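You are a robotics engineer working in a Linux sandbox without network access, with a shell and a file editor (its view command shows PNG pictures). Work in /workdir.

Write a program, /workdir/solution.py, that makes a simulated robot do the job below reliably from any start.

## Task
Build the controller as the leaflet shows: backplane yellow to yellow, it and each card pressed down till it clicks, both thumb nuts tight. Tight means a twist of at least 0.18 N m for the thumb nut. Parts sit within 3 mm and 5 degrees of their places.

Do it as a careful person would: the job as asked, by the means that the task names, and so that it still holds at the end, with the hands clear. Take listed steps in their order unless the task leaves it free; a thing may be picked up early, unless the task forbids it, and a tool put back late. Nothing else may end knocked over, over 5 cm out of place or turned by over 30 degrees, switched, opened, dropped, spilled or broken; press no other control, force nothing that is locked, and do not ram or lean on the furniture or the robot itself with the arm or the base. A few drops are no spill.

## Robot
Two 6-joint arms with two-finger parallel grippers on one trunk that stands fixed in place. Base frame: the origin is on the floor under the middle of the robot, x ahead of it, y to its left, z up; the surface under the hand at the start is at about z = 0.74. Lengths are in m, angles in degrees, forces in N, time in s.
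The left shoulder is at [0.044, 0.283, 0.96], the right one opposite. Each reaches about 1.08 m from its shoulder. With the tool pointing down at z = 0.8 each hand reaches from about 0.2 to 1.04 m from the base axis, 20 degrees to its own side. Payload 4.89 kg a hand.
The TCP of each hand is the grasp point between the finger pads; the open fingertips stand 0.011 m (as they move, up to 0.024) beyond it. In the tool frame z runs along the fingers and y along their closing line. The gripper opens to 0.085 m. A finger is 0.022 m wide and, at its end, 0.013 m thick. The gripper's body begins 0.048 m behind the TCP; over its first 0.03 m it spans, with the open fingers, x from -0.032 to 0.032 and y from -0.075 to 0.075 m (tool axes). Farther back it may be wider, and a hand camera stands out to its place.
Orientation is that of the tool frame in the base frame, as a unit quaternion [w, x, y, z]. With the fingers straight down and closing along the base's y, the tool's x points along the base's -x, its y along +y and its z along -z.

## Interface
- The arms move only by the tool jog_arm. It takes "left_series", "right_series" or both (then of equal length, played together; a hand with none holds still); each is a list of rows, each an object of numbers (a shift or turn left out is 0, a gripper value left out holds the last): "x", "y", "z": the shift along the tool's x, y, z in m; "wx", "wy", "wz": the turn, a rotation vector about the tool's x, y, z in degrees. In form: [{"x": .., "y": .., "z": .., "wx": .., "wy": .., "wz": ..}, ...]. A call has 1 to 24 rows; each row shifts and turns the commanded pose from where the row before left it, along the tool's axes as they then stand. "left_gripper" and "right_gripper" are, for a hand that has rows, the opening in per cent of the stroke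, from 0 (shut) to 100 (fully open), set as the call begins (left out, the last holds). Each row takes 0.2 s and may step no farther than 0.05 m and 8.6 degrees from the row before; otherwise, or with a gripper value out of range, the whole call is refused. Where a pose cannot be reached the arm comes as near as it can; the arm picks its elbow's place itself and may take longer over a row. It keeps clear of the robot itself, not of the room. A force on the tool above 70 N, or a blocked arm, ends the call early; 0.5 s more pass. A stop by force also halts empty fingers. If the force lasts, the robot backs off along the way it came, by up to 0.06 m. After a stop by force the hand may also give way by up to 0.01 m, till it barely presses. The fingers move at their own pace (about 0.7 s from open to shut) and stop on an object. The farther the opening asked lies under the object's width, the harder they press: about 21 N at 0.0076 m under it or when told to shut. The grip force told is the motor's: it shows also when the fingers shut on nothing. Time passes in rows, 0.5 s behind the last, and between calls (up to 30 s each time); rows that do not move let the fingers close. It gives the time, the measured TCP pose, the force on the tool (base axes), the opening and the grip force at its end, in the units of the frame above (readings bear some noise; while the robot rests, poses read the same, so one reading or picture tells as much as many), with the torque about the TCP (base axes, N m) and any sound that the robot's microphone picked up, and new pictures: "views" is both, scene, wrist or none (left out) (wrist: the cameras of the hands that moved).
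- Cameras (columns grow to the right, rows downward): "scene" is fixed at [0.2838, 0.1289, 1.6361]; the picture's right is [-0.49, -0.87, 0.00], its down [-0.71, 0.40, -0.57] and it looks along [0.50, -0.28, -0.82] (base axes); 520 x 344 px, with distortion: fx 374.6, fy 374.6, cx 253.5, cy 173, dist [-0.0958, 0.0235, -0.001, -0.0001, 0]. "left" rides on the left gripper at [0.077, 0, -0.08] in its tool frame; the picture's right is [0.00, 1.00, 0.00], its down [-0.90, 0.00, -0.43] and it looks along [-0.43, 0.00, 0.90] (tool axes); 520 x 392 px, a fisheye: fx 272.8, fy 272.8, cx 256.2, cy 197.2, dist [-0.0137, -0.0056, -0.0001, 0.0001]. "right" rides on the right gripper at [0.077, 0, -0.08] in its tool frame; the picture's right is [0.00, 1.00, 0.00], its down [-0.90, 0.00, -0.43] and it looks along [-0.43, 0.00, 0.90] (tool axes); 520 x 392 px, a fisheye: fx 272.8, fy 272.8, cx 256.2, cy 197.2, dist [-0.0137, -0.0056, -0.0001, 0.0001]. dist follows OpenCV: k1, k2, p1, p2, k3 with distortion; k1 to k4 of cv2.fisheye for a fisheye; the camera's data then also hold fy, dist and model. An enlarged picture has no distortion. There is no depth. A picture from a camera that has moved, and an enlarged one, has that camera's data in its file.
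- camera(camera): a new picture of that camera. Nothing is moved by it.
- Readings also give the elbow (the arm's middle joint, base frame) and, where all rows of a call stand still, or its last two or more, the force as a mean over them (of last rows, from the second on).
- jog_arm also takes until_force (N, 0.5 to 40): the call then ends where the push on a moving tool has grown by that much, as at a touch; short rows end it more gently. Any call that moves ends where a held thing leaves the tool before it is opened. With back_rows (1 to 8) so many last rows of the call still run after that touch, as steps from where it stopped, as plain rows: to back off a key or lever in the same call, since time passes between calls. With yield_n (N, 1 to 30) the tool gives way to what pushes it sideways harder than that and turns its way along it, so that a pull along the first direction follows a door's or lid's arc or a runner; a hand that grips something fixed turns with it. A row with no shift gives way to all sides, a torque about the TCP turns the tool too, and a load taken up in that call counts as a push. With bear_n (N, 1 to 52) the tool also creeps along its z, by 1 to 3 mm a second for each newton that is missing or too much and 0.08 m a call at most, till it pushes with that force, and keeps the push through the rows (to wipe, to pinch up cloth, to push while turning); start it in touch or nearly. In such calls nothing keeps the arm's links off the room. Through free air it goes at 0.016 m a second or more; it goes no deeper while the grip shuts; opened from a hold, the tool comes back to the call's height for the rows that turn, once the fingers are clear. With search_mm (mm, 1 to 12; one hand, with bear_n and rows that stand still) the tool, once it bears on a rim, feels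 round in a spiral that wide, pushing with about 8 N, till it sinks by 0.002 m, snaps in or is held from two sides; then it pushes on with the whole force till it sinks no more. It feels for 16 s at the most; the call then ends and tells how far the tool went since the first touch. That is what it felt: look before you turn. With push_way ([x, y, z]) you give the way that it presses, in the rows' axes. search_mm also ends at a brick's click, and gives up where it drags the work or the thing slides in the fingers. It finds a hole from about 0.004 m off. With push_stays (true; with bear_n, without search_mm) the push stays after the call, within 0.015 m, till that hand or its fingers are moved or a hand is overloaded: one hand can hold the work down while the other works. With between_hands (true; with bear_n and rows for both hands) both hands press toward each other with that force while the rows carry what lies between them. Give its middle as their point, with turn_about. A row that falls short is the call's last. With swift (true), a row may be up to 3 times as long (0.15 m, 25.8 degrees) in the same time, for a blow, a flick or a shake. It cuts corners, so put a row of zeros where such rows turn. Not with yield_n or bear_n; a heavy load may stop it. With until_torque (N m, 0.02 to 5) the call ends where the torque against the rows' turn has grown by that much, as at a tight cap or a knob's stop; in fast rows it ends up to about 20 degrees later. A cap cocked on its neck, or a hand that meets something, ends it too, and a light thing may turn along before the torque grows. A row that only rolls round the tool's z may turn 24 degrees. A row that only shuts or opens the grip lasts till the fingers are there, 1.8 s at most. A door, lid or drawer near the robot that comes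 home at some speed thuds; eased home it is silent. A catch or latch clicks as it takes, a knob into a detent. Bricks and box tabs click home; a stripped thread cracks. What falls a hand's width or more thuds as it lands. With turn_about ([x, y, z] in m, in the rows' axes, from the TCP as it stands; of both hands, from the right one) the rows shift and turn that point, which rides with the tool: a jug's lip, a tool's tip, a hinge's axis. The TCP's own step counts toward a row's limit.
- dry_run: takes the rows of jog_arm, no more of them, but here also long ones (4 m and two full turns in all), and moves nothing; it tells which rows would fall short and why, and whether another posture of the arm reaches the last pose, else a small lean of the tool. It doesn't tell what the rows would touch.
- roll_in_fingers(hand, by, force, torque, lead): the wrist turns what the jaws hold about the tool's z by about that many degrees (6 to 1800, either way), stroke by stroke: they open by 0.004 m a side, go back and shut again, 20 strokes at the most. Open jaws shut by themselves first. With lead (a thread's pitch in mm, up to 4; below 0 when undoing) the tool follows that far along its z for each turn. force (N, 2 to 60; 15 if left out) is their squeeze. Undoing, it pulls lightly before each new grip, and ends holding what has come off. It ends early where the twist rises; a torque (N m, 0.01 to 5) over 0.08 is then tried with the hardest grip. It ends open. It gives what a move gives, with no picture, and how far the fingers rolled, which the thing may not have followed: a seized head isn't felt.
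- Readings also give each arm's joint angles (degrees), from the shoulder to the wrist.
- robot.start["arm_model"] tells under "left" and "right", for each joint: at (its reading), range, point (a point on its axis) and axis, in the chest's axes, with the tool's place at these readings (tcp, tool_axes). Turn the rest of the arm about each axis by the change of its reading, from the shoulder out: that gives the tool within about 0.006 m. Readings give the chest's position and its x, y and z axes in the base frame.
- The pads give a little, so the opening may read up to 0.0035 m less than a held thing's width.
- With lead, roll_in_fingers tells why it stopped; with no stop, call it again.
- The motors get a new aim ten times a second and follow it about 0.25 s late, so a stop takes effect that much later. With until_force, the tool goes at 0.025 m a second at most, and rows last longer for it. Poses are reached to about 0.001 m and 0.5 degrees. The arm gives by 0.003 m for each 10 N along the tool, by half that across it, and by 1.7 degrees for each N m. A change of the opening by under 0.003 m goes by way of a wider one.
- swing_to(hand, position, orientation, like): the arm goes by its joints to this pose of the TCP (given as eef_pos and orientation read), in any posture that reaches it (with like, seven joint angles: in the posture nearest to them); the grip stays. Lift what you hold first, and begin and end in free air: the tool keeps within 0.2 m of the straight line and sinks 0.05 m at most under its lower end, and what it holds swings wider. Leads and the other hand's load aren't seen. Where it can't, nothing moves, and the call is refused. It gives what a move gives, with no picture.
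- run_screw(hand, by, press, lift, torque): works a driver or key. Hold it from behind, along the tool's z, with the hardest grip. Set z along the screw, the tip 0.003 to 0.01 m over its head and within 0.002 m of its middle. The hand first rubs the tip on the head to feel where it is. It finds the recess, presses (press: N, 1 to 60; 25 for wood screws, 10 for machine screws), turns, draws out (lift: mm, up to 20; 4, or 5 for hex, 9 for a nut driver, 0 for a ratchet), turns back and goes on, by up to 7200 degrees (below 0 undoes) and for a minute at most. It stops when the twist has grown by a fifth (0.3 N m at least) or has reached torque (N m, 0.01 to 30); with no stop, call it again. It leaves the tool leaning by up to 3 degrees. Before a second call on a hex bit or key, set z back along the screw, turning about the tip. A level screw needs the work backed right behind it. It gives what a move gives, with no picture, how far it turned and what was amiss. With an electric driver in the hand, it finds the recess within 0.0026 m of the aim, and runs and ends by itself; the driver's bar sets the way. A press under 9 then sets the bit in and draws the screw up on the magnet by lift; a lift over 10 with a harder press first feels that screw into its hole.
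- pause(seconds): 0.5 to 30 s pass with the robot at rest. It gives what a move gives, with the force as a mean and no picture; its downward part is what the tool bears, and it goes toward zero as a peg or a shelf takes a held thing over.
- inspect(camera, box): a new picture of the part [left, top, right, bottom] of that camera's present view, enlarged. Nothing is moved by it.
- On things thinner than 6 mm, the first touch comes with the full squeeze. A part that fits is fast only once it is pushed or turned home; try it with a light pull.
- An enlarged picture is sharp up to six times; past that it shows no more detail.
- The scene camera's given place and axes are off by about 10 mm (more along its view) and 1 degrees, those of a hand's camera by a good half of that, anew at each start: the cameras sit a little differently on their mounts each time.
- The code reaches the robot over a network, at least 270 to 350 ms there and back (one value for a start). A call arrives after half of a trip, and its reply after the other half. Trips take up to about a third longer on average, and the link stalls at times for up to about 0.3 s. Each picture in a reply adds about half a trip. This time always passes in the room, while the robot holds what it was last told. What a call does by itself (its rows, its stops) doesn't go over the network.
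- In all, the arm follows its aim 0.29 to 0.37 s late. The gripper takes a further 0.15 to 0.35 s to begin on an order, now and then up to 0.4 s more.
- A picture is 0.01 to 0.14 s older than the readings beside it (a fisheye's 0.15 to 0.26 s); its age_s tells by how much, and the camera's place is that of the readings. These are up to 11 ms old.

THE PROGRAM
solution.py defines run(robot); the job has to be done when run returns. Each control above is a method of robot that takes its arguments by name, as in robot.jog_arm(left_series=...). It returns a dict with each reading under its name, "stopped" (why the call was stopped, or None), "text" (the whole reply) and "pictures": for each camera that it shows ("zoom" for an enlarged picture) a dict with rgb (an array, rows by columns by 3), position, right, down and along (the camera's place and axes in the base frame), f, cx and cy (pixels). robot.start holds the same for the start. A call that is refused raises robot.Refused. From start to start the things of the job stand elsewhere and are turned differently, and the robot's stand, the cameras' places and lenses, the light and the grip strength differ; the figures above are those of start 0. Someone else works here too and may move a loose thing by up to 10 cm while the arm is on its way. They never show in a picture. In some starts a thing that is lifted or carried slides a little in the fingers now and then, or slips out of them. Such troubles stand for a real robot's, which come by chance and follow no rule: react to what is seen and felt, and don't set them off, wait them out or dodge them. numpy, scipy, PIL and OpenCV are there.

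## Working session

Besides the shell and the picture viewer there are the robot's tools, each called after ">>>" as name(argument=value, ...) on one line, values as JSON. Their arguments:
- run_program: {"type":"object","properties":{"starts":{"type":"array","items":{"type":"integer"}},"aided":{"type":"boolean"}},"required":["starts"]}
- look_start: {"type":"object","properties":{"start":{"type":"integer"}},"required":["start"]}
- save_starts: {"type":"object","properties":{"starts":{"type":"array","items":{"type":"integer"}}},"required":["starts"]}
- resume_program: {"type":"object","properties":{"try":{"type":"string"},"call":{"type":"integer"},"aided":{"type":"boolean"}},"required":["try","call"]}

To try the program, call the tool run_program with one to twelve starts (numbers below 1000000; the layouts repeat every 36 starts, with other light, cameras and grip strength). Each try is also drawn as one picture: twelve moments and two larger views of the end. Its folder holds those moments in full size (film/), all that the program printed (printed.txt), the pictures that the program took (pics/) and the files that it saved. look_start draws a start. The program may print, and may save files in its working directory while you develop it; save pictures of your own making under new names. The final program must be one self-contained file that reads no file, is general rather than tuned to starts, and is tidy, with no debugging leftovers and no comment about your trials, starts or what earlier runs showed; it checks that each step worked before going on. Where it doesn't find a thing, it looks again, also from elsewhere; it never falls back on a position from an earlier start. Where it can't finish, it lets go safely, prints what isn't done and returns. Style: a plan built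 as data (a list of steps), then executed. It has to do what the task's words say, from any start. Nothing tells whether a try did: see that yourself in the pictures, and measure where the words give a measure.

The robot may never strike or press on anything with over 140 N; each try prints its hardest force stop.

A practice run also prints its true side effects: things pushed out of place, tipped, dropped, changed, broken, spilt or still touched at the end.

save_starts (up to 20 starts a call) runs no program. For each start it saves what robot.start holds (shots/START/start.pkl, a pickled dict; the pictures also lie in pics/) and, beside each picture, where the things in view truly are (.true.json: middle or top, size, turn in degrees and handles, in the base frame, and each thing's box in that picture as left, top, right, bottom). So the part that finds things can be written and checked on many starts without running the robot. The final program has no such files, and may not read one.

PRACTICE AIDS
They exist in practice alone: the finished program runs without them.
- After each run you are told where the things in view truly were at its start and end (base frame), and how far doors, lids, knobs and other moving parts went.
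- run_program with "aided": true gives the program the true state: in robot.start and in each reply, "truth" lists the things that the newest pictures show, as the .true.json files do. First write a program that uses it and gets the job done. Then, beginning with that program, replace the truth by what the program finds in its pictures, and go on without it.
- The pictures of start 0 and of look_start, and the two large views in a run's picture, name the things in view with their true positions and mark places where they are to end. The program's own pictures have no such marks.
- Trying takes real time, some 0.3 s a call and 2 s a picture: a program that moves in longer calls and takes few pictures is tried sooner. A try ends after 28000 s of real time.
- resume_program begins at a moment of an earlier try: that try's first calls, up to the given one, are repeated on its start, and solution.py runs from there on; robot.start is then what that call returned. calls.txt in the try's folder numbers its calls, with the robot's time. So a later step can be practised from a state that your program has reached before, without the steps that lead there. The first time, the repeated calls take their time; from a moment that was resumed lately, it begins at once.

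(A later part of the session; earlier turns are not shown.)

>>> run_program(starts=[211,215,218,219,220,221,222,223,224,225,226,227], aided=true)

```text
start 211: the program ran to its end; ended at 1475 s after 505 calls; force stops 0; side effects: none; picture: runs/035_start211/film.png
truly, at the start (base frame, m): card cage middle [0.788, -0.278, 0.799], turned 88.0 degrees; fan cassette middle [0.91, -0.505, 0.792], turned -90.0 degrees; air filter middle [0.91, -0.455, 0.792], turned -90.0 degrees; retaining bar middle [0.964, -0.21, 0.745], turned 98.0 degrees; backplane middle [0.748, -0.606, 0.746], turned -109.0 degrees; red plug-in card middle [0.79, 0.029, 0.788], turned -90.0 degrees; blue plug-in card middle [0.79, 0.134, 0.788], turned -90.0 degrees; white plug-in card middle [0.79, -0.036, 0.788], turned -90.0 degrees; green plug-in card middle [0.79, 0.1, 0.788], turned -90.0 degrees; green plug-in card middle [0.79, -0.002, 0.788], turned -90.0 degrees; yellow plug-in card middle [0.79, 0.064, 0.788], turned -90.0 degrees; thumb nut middle [0.898, -0.189, 0.747], turned 155.0 degrees; thumb nut middle [0.69, 0.04, 0.747], turned -115.0 degrees
truly, at the end (base frame, m): card cage middle [0.787, -0.278, 0.799], turned 87.0 degrees; fan cassette middle [0.79, -0.199, 0.795], turned 87.0 degrees; air filter middle [0.792, -0.174, 0.795], turned 88.0 degrees; retaining bar middle [0.788, -0.277, 0.847], turned 87.0 degrees; backplane middle [0.786, -0.306, 0.757], turned 87.0 degrees; red plug-in card middle [0.783, -0.373, 0.799], turned 87.0 degrees; blue plug-in card middle [0.784, -0.348, 0.799], turned 88.0 degrees; white plug-in card middle [0.785, -0.32, 0.799], turned 87.0 degrees; green plug-in card middle [0.787, -0.292, 0.799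], turned 87.0 degrees; green plug-in card middle [0.788, -0.264, 0.799], turned 87.0 degrees; yellow plug-in card middle [0.789, -0.233, 0.799], turned 87.0 degrees; thumb nut middle [0.793, -0.154, 0.859], turned -88.0 degrees; thumb nut middle [0.782, -0.402, 0.859], turned 6.0 degrees; short blue capsule middle [0.784, 0.75, 0.825], turned 180.0 degrees
Trouble: the backplane lay elsewhere.
Trouble: the part slipped out of the fingers.
The controller is built.

start 215: the program ran to its end; ended at 1451 s after 441 calls; force stops 0; side effects: none; picture: runs/035_start215/film.png
truly, at the start (base frame, m): card cage middle [0.799, -0.206, 0.799], turned -173.0 degrees; fan cassette middle [0.91, -0.455, 0.792], turned -90.0 degrees; air filter middle [0.91, -0.405, 0.792], turned -90.0 degrees; retaining bar middle [0.996, -0.199, 0.745], turned 93.0 degrees; backplane middle [0.739, -0.465, 0.746], turned 153.0 degrees; red plug-in card middle [0.79, 0.079, 0.788], turned -90.0 degrees; blue plug-in card middle [0.79, 0.184, 0.788], turned -90.0 degrees; white plug-in card middle [0.79, 0.014, 0.788], turned -90.0 degrees; green plug-in card middle [0.79, 0.15, 0.788], turned -90.0 degrees; green plug-in card middle [0.79, 0.048, 0.788], turned -90.0 degrees; yellow plug-in card middle [0.79, 0.114, 0.788], turned -90.0 degrees; thumb nut middle [0.731, -0.093, 0.747], turned -72.0 degrees; thumb nut middle [0.907, 0.253, 0.747], turned -16.0 degrees
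truly, at the end (base frame, m): card cage middle [0.797, -0.283, 0.799], turned -174.0 degrees; fan cassette middle [0.719, -0.292, 0.795], turned -173.0 degrees; air filter middle [0.693, -0.295, 0.795], turned -174.0 degrees; retaining bar middle [0.796, -0.283, 0.847], turned 6.0 degrees; backplane middle [0.824, -0.28, 0.757], turned -174.0 degrees; red plug-in card middle [0.891, -0.273, 0.799], turned -174.0 degrees; blue plug-in card middle [0.866, -0.276, 0.799], turned -174.0 degrees; white plug-in card middle [0.838, -0.279, 0.799], turned -174.0 degrees; green plug-in card middle [0.783, -0.285, 0.799], turned -174.0 degrees; green plug-in card middle [0.811, -0.282, 0.799], turned -174.0 degrees; yellow plug-in card middle [0.753, -0.288, 0.799], turned -174.0 degrees; thumb nut middle [0.92, -0.27, 0.859], turned 49.0 degrees; thumb nut middle [0.673, -0.297, 0.859], turned 126.0 degrees
The controller is built.

start 218: the program ran to its end; ended at 1528 s after 510 calls; force stops 0; side effects: none; picture: runs/035_start218/film.png
truly, at the start (base frame, m): card cage middle [0.923, -0.123, 0.799], turned 163.0 degrees; fan cassette middle [0.96, -0.355, 0.792], turned -90.0 degrees; air filter middle [0.96, -0.305, 0.792], turned -90.0 degrees; retaining bar middle [0.729, -0.056, 0.745], turned 91.0 degrees; backplane middle [0.85, -0.498, 0.746], turned -86.0 degrees; red plug-in card middle [0.84, 0.179, 0.788], turned -90.0 degrees; blue plug-in card middle [0.84, 0.284, 0.788], turned -90.0 degrees; white plug-in card middle [0.84, 0.114, 0.788], turned -90.0 degrees; green plug-in card middle [0.84, 0.25, 0.788], turned -90.0 degrees; green plug-in card middle [0.84, 0.148, 0.788], turned -90.0 degrees; yellow plug-in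 card middle [0.84, 0.214, 0.788], turned -90.0 degrees; thumb nut middle [0.944, 0.054, 0.747], turned -31.0 degrees; thumb nut middle [0.753, 0.265, 0.747], turned 88.0 degrees
truly, at the end (base frame, m): card cage middle [0.816, -0.25, 0.799], turned -134.0 degrees; fan cassette middle [0.762, -0.307, 0.795], turned -134.0 degrees; air filter middle [0.744, -0.325, 0.795], turned -134.0 degrees; retaining bar middle [0.815, -0.25, 0.847], turned -134.0 degrees; backplane middle [0.835, -0.23, 0.757], turned -134.0 degrees; red plug-in card middle [0.881, -0.182, 0.799], turned -134.0 degrees; blue plug-in card middle [0.864, -0.2, 0.799], turned -134.0 degrees; white plug-in card middle [0.845, -0.22, 0.799], turned -134.0 degrees; green plug-in card middle [0.825, -0.24, 0.799], turned -134.0 degrees; green plug-in card middle [0.806, -0.26, 0.799], turned -134.0 degrees; yellow plug-in card middle [0.785, -0.282, 0.799], turned -134.0 degrees; thumb nut middle [0.73, -0.34, 0.859], turned 87.0 degrees; thumb nut middle [0.901, -0.161, 0.859], turned -131.0 degrees
Trouble: the cage lay elsewhere.
Trouble: the cage lay elsewhere.
The controller is built.

start 219: the program ran to its end; ended at 1619 s after 615 calls; force stops 0; side effects: none; picture: runs/035_start219/film.png
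truly, at the start (base frame, m): card cage middle [0.894, -0.214, 0.799], turned -93.0 degrees; fan cassette middle [0.91, -0.505, 0.792], turned -90.0 degrees; air filter middle [0.91, -0.455, 0.792], turned -90.0 degrees; retaining bar middle [0.741, -0.222, 0.745], turned 107.0 degrees; backplane middle [0.758, -0.489, 0.746], turned -81.0 degrees; red plug-in card middle [0.79, 0.029, 0.788], turned -90.0 degrees; blue plug-in card middle [0.79, 0.134, 0.788], turned -90.0 degrees; white plug-in card middle [0.79, -0.036, 0.788], turned -90.0 degrees; green plug-in card middle [0.79, 0.1, 0.788], turned -90.0 degrees; green plug-in card middle [0.79, -0.002, 0.788], turned -90.0 degrees; yellow plug-in card middle [0.79, 0.064, 0.788], turned -90.0 degrees; thumb nut middle [0.905, 0.122, 0.747], turned -175.0 degrees; thumb nut middle [0.933, 0.195, 0.747], turned -121.0 degrees
truly, at the end (base frame, m): card cage middle [0.814, -0.249, 0.799], turned -111.0 degrees; fan cassette middle [0.785, -0.322, 0.795], turned -111.0 degrees; air filter middle [0.776, -0.346, 0.795], turned -111.0 degrees; retaining bar middle [0.813, -0.249, 0.847], turned -111.0 degrees; backplane middle [0.824, -0.223, 0.757], turned -111.0 degrees; red plug-in card middle [0.848, -0.16, 0.799], turned -111.0 degrees; blue plug-in card middle [0.839, -0.184, 0.799], turned -111.0 degrees; white plug-in card middle [0.829, -0.21, 0.799], turned -111.0 degrees; green plug-in card middle [0.819, -0.236, 0.799], turned -112.0 degrees; green plug-in card middle [0.809, -0.262, 0.799], turned -111.0 degrees; yellow plug-in card middle [0.798, -0.29, 0.799], turned -111.0 degrees; thumb nut middle [0.769, -0.364, 0.865], turned 132.0 degrees; thumb nut middle [0.859, -0.133, 0.859],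 turned -18.0 degrees; short blue capsule middle [0.784, 0.75, 0.825], turned 180.0 degrees
Trouble: the part slipped out of the fingers.
Stopped: can't find the thumb nut.
Not done: thumb nut

start 220: the program ran to its end; ended at 1216 s after 402 calls; force stops 0; side effects: none; picture: runs/035_start220/film.png
truly, at the start (base frame, m): card cage middle [0.698, -0.232, 0.799], turned 98.0 degrees; fan cassette middle [0.86, -0.455, 0.792], turned -90.0 degrees; air filter middle [0.86, -0.405, 0.792], turned -90.0 degrees; retaining bar middle [0.86, -0.141, 0.745], turned -113.0 degrees; backplane middle [0.683, -0.543, 0.746], turned -31.0 degrees; red plug-in card middle [0.74, 0.079, 0.788], turned -90.0 degrees; blue plug-in card middle [0.74, 0.184, 0.788], turned -90.0 degrees; white plug-in card middle [0.74, 0.014, 0.788], turned -90.0 degrees; green plug-in card middle [0.74, 0.15, 0.788], turned -90.0 degrees; green plug-in card middle [0.74, 0.048, 0.788], turned -90.0 degrees; yellow plug-in card middle [0.74, 0.114, 0.788], turned -90.0 degrees; thumb nut middle [1.009, -0.069, 0.747], turned -154.0 degrees; thumb nut middle [1.006, -0.242, 0.747], turned 142.0 degrees
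truly, at the end (base frame, m): card cage middle [0.698, -0.232, 0.799], turned 98.0 degrees; fan cassette middle [0.687, -0.154, 0.795], turned 98.0 degrees; air filter middle [0.683, -0.129, 0.795], turned 98.0 degrees; retaining bar middle [0.697, -0.233, 0.847], turned 98.0 degrees; backplane middle [0.702, -0.26, 0.757], turned 98.0 degrees; red plug-in card middle [0.711, -0.326, 0.799], turned 98.0 degrees; blue plug-in card middle [0.708, -0.301, 0.799], turned 98.0 degrees; white plug-in card middle [0.704, -0.273, 0.799], turned 99.0 degrees; green plug-in card middle [0.7, -0.246, 0.799], turned 98.0 degrees; green plug-in card middle [0.695, -0.218, 0.799], turned 98.0 degrees; yellow plug-in card middle [0.691, -0.188, 0.799], turned 98.0 degrees; thumb nut middle [0.68, -0.109, 0.859], turned 137.0 degrees; thumb nut middle [0.715, -0.355, 0.859], turned -66.0 degrees; short blue capsule middle [0.734, 0.8, 0.825], turned -180.0 degrees
The controller is built.

start 221: the program ran to its end; ended at 1372 s after 453 calls; force stops 0; side effects: none; picture: runs/035_start221/film.png
truly, at the start (base frame, m): card cage middle [0.726, -0.148, 0.799], turned -102.0 degrees; fan cassette middle [0.86, -0.405, 0.792], turned -90.0 degrees; air filter middle [0.86, -0.355, 0.792], turned -90.0 degrees; retaining bar middle [0.893, -0.1, 0.745], turned 96.0 degrees; backplane middle [0.697, -0.446, 0.746], turned -64.0 degrees; red plug-in card middle [0.74, 0.129, 0.788], turned -90.0 degrees; blue plug-in card middle [0.74, 0.234, 0.788], turned -90.0 degrees; white plug-in card middle [0.74, 0.064, 0.788], turned -90.0 degrees; green plug-in card middle [0.74, 0.2, 0.788], turned -90.0 degrees; green plug-in card middle [0.74,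 0.098, 0.788], turned -90.0 degrees; yellow plug-in card middle [0.74, 0.164, 0.788], turned -90.0 degrees; thumb nut middle [0.939, 0.246, 0.747], turned -172.0 degrees; thumb nut middle [0.901, -0.279, 0.747], turned 177.0 degrees
truly, at the end (base frame, m): card cage middle [0.724, -0.146, 0.799], turned -102.0 degrees; fan cassette middle [0.707, -0.222, 0.795], turned -102.0 degrees; air filter middle [0.702, -0.247, 0.795], turned -102.0 degrees; retaining bar middle [0.723, -0.146, 0.847], turned 78.0 degrees; backplane middle [0.729, -0.119, 0.757], turned -102.0 degrees; red plug-in card middle [0.744, -0.053, 0.799], turned -102.0 degrees; blue plug-in card middle [0.738, -0.078, 0.799], turned -102.0 degrees; white plug-in card middle [0.732, -0.105, 0.799], turned -102.0 degrees; green plug-in card middle [0.721, -0.16, 0.799], turned -102.0 degrees; green plug-in card middle [0.727, -0.132, 0.799], turned -102.0 degrees; yellow plug-in card middle [0.714, -0.189, 0.799], turned -102.0 degrees; thumb nut middle [0.75, -0.025, 0.859], turned -39.0 degrees; thumb nut middle [0.697, -0.267, 0.859], turned -33.0 degrees
Trouble: the part slipped out of the fingers.
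Trouble: the part slipped out of the fingers.
The controller is built.

start 222: the program ran to its end; ended at 1095 s after 390 calls; force stops 0; side effects: none; picture: runs/035_start222/film.png
truly, at the start (base frame, m): card cage middle [0.774, -0.271, 0.799], turned -90.0 degrees; fan cassette middle [0.86, -0.555, 0.792], turned -90.0 degrees; air filter middle [0.86, -0.505, 0.792], turned -90.0 degrees; retaining bar middle [0.931, -0.31, 0.745], turned 114.0 degrees; backplane middle [0.694, -0.541, 0.746], turned 113.0 degrees; red plug-in card middle [0.74, -0.021, 0.788], turned -90.0 degrees; blue plug-in card middle [0.74, 0.084, 0.788], turned -90.0 degrees; white plug-in card middle [0.74, -0.086, 0.788], turned -90.0 degrees; green plug-in card middle [0.74, 0.05, 0.788], turned -90.0 degrees; green plug-in card middle [0.74, -0.052, 0.788], turned -90.0 degrees; yellow plug-in card middle [0.74, 0.014, 0.788], turned -90.0 degrees; thumb nut middle [0.643, -0.013, 0.747], turned 0.0 degrees; thumb nut middle [0.907, -0.115, 0.747], turned -80.0 degrees
truly, at the end (base frame, m): card cage middle [0.773, -0.27, 0.799], turned -90.0 degrees; fan cassette middle [0.774, -0.348, 0.795], turned -89.0 degrees; air filter middle [0.774, -0.374, 0.795], turned -90.0 degrees; retaining bar middle [0.773, -0.271, 0.847], turned -90.0 degrees; backplane middle [0.773, -0.242, 0.757], turned -89.0 degrees; red plug-in card middle [0.772, -0.175, 0.799], turned -90.0 degrees; blue plug-in card middle [0.772, -0.2, 0.799], turned -90.0 degrees; white plug-in card middle [0.772, -0.228, 0.799], turned -90.0 degrees; green plug-in card middle [0.773, -0.256, 0.799], turned -90.0 degrees; green plug-in card middle [0.773, -0.284, 0.799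], turned -90.0 degrees; yellow plug-in card middle [0.773, -0.315, 0.799], turned -90.0 degrees; thumb nut middle [0.772, -0.146, 0.859], turned 146.0 degrees; thumb nut middle [0.774, -0.394, 0.859], turned 43.0 degrees; short blue capsule middle [0.734, 0.7, 0.825], turned 180.0 degrees
The controller is built.

start 223: the program ran to its end; ended at 1911 s after 623 calls; force stops 1, the hardest at 74 N; side effects: none; picture: runs/035_start223/film.png
truly, at the start (base frame, m): card cage middle [0.843, -0.166, 0.799], turned 11.0 degrees; fan cassette middle [0.86, -0.355, 0.792], turned -90.0 degrees; air filter middle [0.86, -0.305, 0.792], turned -90.0 degrees; retaining bar middle [0.936, 0.166, 0.745], turned 100.0 degrees; backplane middle [0.747, -0.492, 0.746], turned -89.0 degrees; red plug-in card middle [0.74, 0.179, 0.788], turned -90.0 degrees; blue plug-in card middle [0.74, 0.284, 0.788], turned -90.0 degrees; white plug-in card middle [0.74, 0.114, 0.788], turned -90.0 degrees; green plug-in card middle [0.74, 0.25, 0.788], turned -90.0 degrees; green plug-in card middle [0.74, 0.148, 0.788], turned -90.0 degrees; yellow plug-in card middle [0.74, 0.214, 0.788], turned -90.0 degrees; thumb nut middle [0.758, 0.042, 0.747], turned -109.0 degrees; thumb nut middle [0.652, 0.037, 0.747], turned -133.0 degrees
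truly, at the end (base frame, m): card cage middle [0.868, -0.016, 0.799], turned 119.0 degrees; fan cassette middle [0.831, 0.052, 0.795], turned 119.0 degrees; air filter middle [0.818, 0.075, 0.795], turned 119.0 degrees; retaining bar middle [0.868, -0.015, 0.847], turned -61.0 degrees; backplane middle [0.882, -0.04, 0.757], turned 119.0 degrees; red plug-in card middle [0.914, -0.098, 0.798], turned 119.0 degrees; blue plug-in card middle [0.903, -0.077, 0.798], turned 119.0 degrees; white plug-in card middle [0.889, -0.052, 0.798], turned 119.0 degrees; green plug-in card middle [0.862, -0.004, 0.798], turned 119.0 degrees; green plug-in card middle [0.876, -0.028, 0.798], turned 119.0 degrees; yellow plug-in card middle [0.847, 0.024, 0.798], turned 119.0 degrees; thumb nut middle [0.928, -0.124, 0.859], turned 122.0 degrees; thumb nut middle [0.808, 0.093, 0.865], turned -105.0 degrees
Trouble: the part slipped out of the fingers.
Trouble: the part slipped out of the fingers.
Trouble: something is in the way.
Trouble: the right arm was held up (stopped in row 5 (right hand): the held thing left the tool; the commanded pose is now the measured one).
Trouble: the part slipped out of the fingers.
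Stopped: can't find the thumb nut.
Not done: thumb nut, 7 of the latches not heard to click

start 224: the program ran to its end; ended at 1282 s after 422 calls; force stops 0; side effects: none; picture: runs/035_start224/film.png
truly, at the start (base frame, m): card cage middle [0.906, -0.193, 0.799], turned -176.0 degrees; fan cassette middle [0.91, -0.455, 0.792], turned -90.0 degrees; air filter middle [0.91, -0.405, 0.792], turned -90.0 degrees; retaining bar middle [0.692, -0.21, 0.745], turned -101.0 degrees; backplane middle [0.735, -0.441, 0.746], turned -158.0 degrees; red plug-in card middle [0.79, 0.079, 0.788], turned -90.0 degrees; blue plug-in card middle [0.79, 0.184, 0.788], turned -90.0 degrees; white plug-in card middle [0.79, 0.014, 0.788], turned -90.0 degrees; green plug-in card middle [0.79, 0.15, 0.788], turned -90.0 degrees; green plug-in card middle [0.79, 0.048, 0.788], turned -90.0 degrees; yellow plug-in card middle [0.79, 0.114, 0.788], turned -90.0 degrees; thumb nut middle [0.683, 0.166, 0.747], turned -151.0 degrees; thumb nut middle [0.903, 0.257, 0.747], turned -73.0 degrees
truly, at the end (base frame, m): card cage middle [0.793, -0.235, 0.799], turned -178.0 degrees; fan cassette middle [0.716, -0.237, 0.795], turned -178.0 degrees; air filter middle [0.689, -0.238, 0.795], turned -178.0 degrees; retaining bar middle [0.793, -0.234, 0.847], turned -178.0 degrees; backplane middle [0.821, -0.234, 0.757], turned -178.0 degrees; red plug-in card middle [0.888, -0.231, 0.799], turned -178.0 degrees; blue plug-in card middle [0.863, -0.232, 0.799], turned -178.0 degrees; white plug-in card middle [0.835, -0.233, 0.799], turned -178.0 degrees; green plug-in card middle [0.807, -0.234, 0.799], turned -178.0 degrees; green plug-in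 card middle [0.779, -0.235, 0.799], turned -178.0 degrees; yellow plug-in card middle [0.749, -0.236, 0.799], turned -178.0 degrees; thumb nut middle [0.917, -0.23, 0.859], turned -35.0 degrees; thumb nut middle [0.669, -0.239, 0.859], turned 99.0 degrees
The controller is built.

start 225: the program ran to its end; ended at 1325 s after 463 calls; force stops 0; side effects: none; picture: runs/035_start225/film.png
truly, at the start (base frame, m): card cage middle [0.822, -0.287, 0.799], turned -84.0 degrees; fan cassette middle [0.96, -0.555, 0.792], turned -90.0 degrees; air filter middle [0.96, -0.505, 0.792], turned -90.0 degrees; retaining bar middle [0.966, -0.218, 0.745], turned -75.0 degrees; backplane middle [0.825, -0.677, 0.746], turned -14.0 degrees; red plug-in card middle [0.84, -0.021, 0.788], turned -90.0 degrees; blue plug-in card middle [0.84, 0.084, 0.788], turned -90.0 degrees; white plug-in card middle [0.84, -0.086, 0.788], turned -90.0 degrees; green plug-in card middle [0.84, 0.05, 0.788], turned -90.0 degrees; green plug-in card middle [0.84, -0.052, 0.788], turned -90.0 degrees; yellow plug-in card middle [0.84, 0.014, 0.788], turned -90.0 degrees; thumb nut middle [0.734, 0.04, 0.747], turned -47.0 degrees; thumb nut middle [0.836, 0.16, 0.747], turned 114.0 degrees
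truly, at the end (base frame, m): card cage middle [0.822, -0.286, 0.799], turned -83.0 degrees; fan cassette middle [0.831, -0.364, 0.795], turned -83.0 degrees; air filter middle [0.834, -0.39, 0.795], turned -83.0 degrees; retaining bar middle [0.821, -0.286, 0.847], turned 97.0 degrees; backplane middle [0.818, -0.259, 0.757], turned -83.0 degrees; red plug-in card middle [0.811, -0.192, 0.799], turned -83.0 degrees; blue plug-in card middle [0.814, -0.217, 0.799], turned -83.0 degrees; white plug-in card middle [0.817, -0.245, 0.799], turned -84.0 degrees; green plug-in card middle [0.823, -0.3, 0.799], turned -83.0 degrees; green plug-in card middle [0.82, -0.273, 0.799], turned -83.0 degrees; yellow plug-in card middle [0.827, -0.331, 0.799], turned -83.0 degrees; thumb nut middle [0.807, -0.163, 0.859], turned 106.0 degrees; thumb nut middle [0.836, -0.41, 0.859], turned 2.0 degrees; short blue capsule middle [0.834, 0.7, 0.825], turned -180.0 degrees
Trouble: the part slipped out of the fingers.
The controller is built.

start 226: the program ran to its end; ended at 1787 s after 642 calls; force stops 0; side effects: none; picture: runs/035_start226/film.png
truly, at the start (base frame, m): card cage middle [0.842, -0.106, 0.799], turned -90.0 degrees; fan cassette middle [0.96, -0.405, 0.792], turned -90.0 degrees; air filter middle [0.96, -0.355, 0.792], turned -90.0 degrees; retaining bar middle [1.028, -0.2, 0.745], turned -68.0 degrees; backplane middle [0.849, -0.522, 0.746], turned 9.0 degrees; red plug-in card middle [0.84, 0.129, 0.788], turned -90.0 degrees; blue plug-in card middle [0.84, 0.234, 0.788], turned -90.0 degrees; white plug-in card middle [0.84, 0.064, 0.788], turned -90.0 degrees; green plug-in card middle [0.84, 0.2, 0.788], turned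 -90.0 degrees; green plug-in card middle [0.84, 0.098, 0.788], turned -90.0 degrees; yellow plug-in card middle [0.84, 0.164, 0.788], turned -90.0 degrees; thumb nut middle [0.966, 0.165, 0.747], turned -54.0 degrees; thumb nut middle [0.733, 0.171, 0.747], turned -70.0 degrees
truly, at the end (base frame, m): card cage middle [0.783, -0.198, 0.799], turned -87.0 degrees; fan cassette middle [0.788, -0.276, 0.795], turned -87.0 degrees; air filter middle [0.789, -0.302, 0.795], turned -87.0 degrees; retaining bar middle [0.783, -0.199, 0.847], turned 93.0 degrees; backplane middle [0.782, -0.17, 0.757], turned -87.0 degrees; red plug-in card middle [0.778, -0.103, 0.799], turned -87.0 degrees; blue plug-in card middle [0.78, -0.128, 0.799], turned -87.0 degrees; white plug-in card middle [0.781, -0.156, 0.799], turned -87.0 degrees; green plug-in card middle [0.783, -0.184, 0.799], turned -87.0 degrees; green plug-in card middle [0.784, -0.212, 0.799], turned -87.0 degrees; yellow plug-in card middle [0.786, -0.242, 0.799], turned -87.0 degrees; thumb nut middle [0.777, -0.074, 0.859], turned -166.0 degrees; thumb nut middle [0.79, -0.322, 0.859], turned 61.0 degrees
Trouble: the retaining bar doesn't go in.
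Trouble: the thumb nut lay elsewhere.
Trouble: the thumb nut lay elsewhere.
The controller is built.

start 227: the program ran to its end; ended at 1354 s after 449 calls; force stops 0; side effects: none; picture: runs/035_start227/film.png
truly, at the start (base frame, m): card cage middle [0.698, -0.215, 0.799], turned -83.0 degrees; fan cassette middle [0.86, -0.505, 0.792], turned -90.0 degrees; air filter middle [0.86, -0.455, 0.792], turned -90.0 degrees; retaining bar middle [0.899, -0.293, 0.745], turned 116.0 degrees; backplane middle [0.657, -0.475, 0.746], turned 85.0 degrees; red plug-in card middle [0.74, 0.029, 0.788], turned -90.0 degrees; blue plug-in card middle [0.74, 0.134, 0.788], turned -90.0 degrees; white plug-in card middle [0.74, -0.036, 0.788], turned -90.0 degrees; green plug-in card middle [0.74, 0.1, 0.788], turned -90.0 degrees; green plug-in card middle [0.74, -0.002, 0.788], turned -90.0 degrees; yellow plug-in card middle [0.74, 0.064, 0.788], turned -90.0 degrees; thumb nut middle [0.857, 0.191, 0.747], turned 159.0 degrees; thumb nut middle [0.878, -0.095, 0.747], turned -123.0 degrees
truly, at the end (base frame, m): card cage middle [0.698, -0.216, 0.799], turned -83.0 degrees; fan cassette middle [0.707, -0.293, 0.795], turned -83.0 degrees; air filter middle [0.71, -0.319, 0.795], turned -83.0 degrees; retaining bar middle [0.697, -0.215, 0.847], turned 97.0 degrees; backplane middle [0.694, -0.188, 0.757], turned -83.0 degrees; red plug-in card middle [0.687, -0.121, 0.799], turned -83.0 degrees; blue plug-in card middle [0.689, -0.146, 0.799], turned -83.0 degrees; white plug-in card middle [0.693, -0.174, 0.799], turned -83.0 degrees; green plug-in card middle [0.696, -0.202, 0.799], turned -83.0 degrees; green plug-in card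 middle [0.699, -0.229, 0.799], turned -83.0 degrees; yellow plug-in card middle [0.703, -0.26, 0.799], turned -83.0 degrees; thumb nut middle [0.683, -0.092, 0.859], turned -10.0 degrees; thumb nut middle [0.713, -0.339, 0.859], turned 9.0 degrees; short blue capsule middle [0.734, 0.75, 0.825], turned -180.0 degrees
Trouble: the part slipped out of the fingers.
Trouble: the part slipped out of the fingers.
The controller is built.
```

```bash
cd /workdir; python3 dev/sum.py 035 | cut -c1-420; cat /tmp/q0.txt /tmp/q1.txt | awk '{print $4,$5,$6}' | sort | uniq -c; grep -h "FAIL\|BASE\|Error" /tmp/q0.txt /tmp/q1.txt; pgrep -fa person.py
```

```text
035_start211 lay-backplane [backplane lay elsewhere] lay-backplane lay-bar lay-nut bac red blu whi gre [slip] <v40 ok e1 t0/1 rack> gre gre yel fil ^ fan bar nut nut >> The controller is built. 1475s
035_start215 drag-cage lay-bar lay-nut bac red blu whi gre gre yel fil ^ fan bar nut nut >> The controller is built. 1451s
035_start218 lay-bar drag-cage [cage lay elsewhere] drag-cage [cage lay elsewhere] lay-nut lay-nut bac red blu whi gre gre yel ^ fil ^ fan bar nut nut >> The controller is built. 1527s
035_start219 drag-cage lay-nut lay-nut bac red blu whi gre gre yel fil ^ ^ fan ^ bar nut nut [slip] strays <v73 no e1 t1/0> <v83 no e303 t120/0> strays <v103 no e2 t3/0> <v113 no e305 t41/0> <v123 no e308 t58/0> <v128 no e319 t125/0> >> Stopped: can't find the thumb nut. 1611s >> Not done: thumb nut
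035_start220 lay-nut lay-nut bac red blu whi gre gre yel fil ^ fan bar nut nut >> The controller is built. 1216s
035_start221 bac [slip] <v17 ok e1 t0/0> bac red blu whi gre gre ^ yel fil [slip] <v53 ok e1 t0/0 stand> fil ^ fan bar nut nut >> The controller is built. 1372s
035_start222 bac red blu whi gre gre yel fil ^ fan bar nut nut >> The controller is built. 1095s
035_start223 drag-cage drag-cage bac red blu whi gre gre yel fil ^ fan bar nut nut [slip] strays <v71 no e2 t2/0> <v86 ok e1 t1/0> nut* [slip] <v97 ok e2 t0/0> nut* [something is in way] lay-nut [right arm was held up (stopped in row 5 (righ] lay-nut POP [slip] strays <v122 no e164 t103/0> <v127 no e153 t125/0> <v132 no e183 t129/0> <v142 no e507 t97/0> <v147 no e488 t97/0> strays >> Stopped: can't find the thumb nut
035_start224 lay-bar drag-cage drag-cage lay-nut bac red blu whi gre gre yel fil ^ fan bar nut nut >> The controller is built. 1282s
035_start225 lay-bar lay-nut [slip] <v19 ok e0 t0/0> lay-nut bac red blu whi gre gre yel fil ^ fan bar nut nut >> The controller is built. 1324s
035_start226 drag-cage drag-cage drag-cage rake-bar lay-bar lay-nut bac red blu whi gre gre yel fil ^ fan ^ bar [bar doesn't go in] lay-bar <v72 ok e2 t0/0> bar nut nut [nut lay elsewhere] nut [nut lay elsewhere] nut >> The controller is built. 1787s
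035_start227 bac [slip] <v17 ok e0 t0/0> bac red blu whi gre gre yel fil ^ fan bar nut [slip] <v63 ok e2 t0/0> nut nut >> The controller is built. 1353s
     98 backplane early ok
      3 bar early FAIL
     39 bar early ok
      6 bar late FAIL
     57 bar late ok
      3 nut early FAIL
    105 nut early ok
    102 nut late ok
12 11 0 nut early FAIL [1101.  -97.] NONE thumb nut 29s
12 11 1 nut early FAIL [1107.  -15.] NONE thumb nut 16s
20 9 2 bar early FAIL [1029.  -25.] NONE retaining bar 13s
22 9 0 bar late FAIL [738. -35.] NONE retaining bar 2s
22 9 1 bar late FAIL [740. -28.] NONE retaining bar 2s
26 11 2 nut early FAIL [1060.   -1.] NONE thumb nut 14s
26 9 0 bar late FAIL [1026. -193.] NONE retaining bar 4s
26 9 2 bar late FAIL [1034. -191.] NONE retaining bar 4s
30 9 1 bar early FAIL [1051. -137.] NONE retaining bar 5s
15 9 0 bar late FAIL [ 930. -126.] NONE retaining bar 2s
19 9 0 bar late FAIL [ 904. -106.] NONE retaining bar 1s
35 9 1 bar early FAIL [1037. -170.] NONE retaining bar 5s
```

```bash
cd /workdir && grep -n "slipped" -B14 -A14 runs/035_start219/log.txt | cut -c1-210
```

```text
194-[427 1067s v50]    ! fingers rolled: 20.0 stopped: the twist at the wrist rose to the torque asked for
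195-[428 1068s v50]   grip 40 Ft [ 0.6  0.3 -0.1] M [ 0.3 -1.  -1. ] w 40.3
196-[429 1070s v50] == install thumb nut right lean 0 w 27 from [ 678. -246.  740.] yaw -0 tilt 0 to [ 867. -335.  858.] yaw -13 tilt 0 (1s)
197-[432 1075s v51]   fit thumb nut  [-0.5 -0.5 -0.  -0.   0.  -0. ] sup 0.68 col 0.91 err [-0.6 -0.5 -0.2] yaw -5.0 tilt 0
198-[436 1085s v52]   fit thumb nut  [-0.1  0.  -0.  -0.   0.   0. ] sup 0.91 col 0.87 err [-0.7 -0.4 -0.2] yaw -5.0 tilt 0
199-[439 1092s v52]   grip 0 Ft [ 0.1 -0.3  0.1] M [ 2. -1. -1.] w 26.8
200-[443 1100s v53]   fit cage  [ 0.3 -1.3  0.  -0.   0.   0.7] sup 0.70 col 0.00 err [-0.6  0.1  0.3] yaw -0.1 tilt 0
201-[443 1100s v53]   fit thumb nut HELD [ 1.4 -0.   1.   0.  -0.4 -0. ] sup 0.91 col 0.88 err [ 1.  -0.9 -0.1] yaw -4.7 tilt 1
202-[445 1105s v53]   touch 5.3 short F [ 1.8 -2.  -0.2]
203-[451 1115s v53]   ease True Ft [ 0.7 -0.8 -5.8] M [6.6 6.8 1. ] w 26.8
204-[452 1117s v53]   down at -2.7
205-[457 1130s v53]   touch 5.9 short F [-0.6 -3.7 -6.3]
206-[458 1130s v54]   fit cage  [-1.3  5.5 -0.   0.  -0.  -0.9] sup 0.34 col 0.00 err [ 3.9  9.2 -7.8] yaw -0.9 tilt 4
207-[461 1137s v54]    ! heard: thud stopped in row 10 (right hand): the held thing left the tool; the commanded pose is now the measured one
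208:[461 1137s v54] >> Trouble: the part slipped out of the fingers.
209-[462 1139s v54]   grip 40 Ft [-0.6  0.3 -0. ] M [ 0.  4. -2.] w 40.1
210-[472 1153s v59]     ranked [(0.41, 91), (0.36, 86), (0.35, 84), (0.31, 96), (0.3, 85)] 13s
211-[472 1153s v59]     ranked [(0.47, 91), (0.45, 89), (0.42, 91), (0.42, 91), (0.41, 91)] 11s
212-[472 1153s v59]   guesses thumb nut at [ 815.2 -282.   790. ]: [] 56s
213-[481 1199s v63]   strays [array([ 777.3, -291.8,  740. ]), array([1059.1, -265.7,  740. ]), array([1107.2,  106.9,  740. ])]
214-[492 1220s v68]     ranked [(0.57, 2), (0.55, 2), (0.52, 2), (0.51, 2), (0.51, 8)] 8s
215-[492 1220s v68]     ranked [(0.57, 1), (0.57, 2), (0.57, 2), (0.56, 2), (0.42, 1)] 9s
216-[492 1220s v68]   guesses thumb nut at [ 777.3 -291.8  790. ]: ['[ 767. -365.  857.] yaw 56 tilt 1'] 45s
217-[502 1265s v73]     ranked [(0.55, 1), (0.53, 2), (0.53, 2), (0.52, 2), (0.41, 4)] 3s
218-[502 1265s v73]   confirm thumb nut False [ 768. -365.  858.] yaw 56 tilt 1 holder None err [-1.1 -0.6 -0.3] yaw -75.7 tilt 0 3s
219-[512 1283s v78]     ranked [(0.58, 123), (0.54, 123), (0.52, 81), (0.52, 126), (0.49, 119)] 10s
220-[512 1283s v78]     ranked [(0.58, 123), (0.5, 121), (0.48, 122), (0.44, 58), (0.41, 123)] 13s
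221-[512 1283s v78]   guesses thumb nut at [1059.1 -265.7  790. ]: ['[1070. -332.  782.] yaw 1 tilt 123'] 51s
222-[522 1329s v83]     ranked [(0.52, 120), (0.5, 119), (0.42, 60), (0.42, 117), (0.41, 121)] 3s
```

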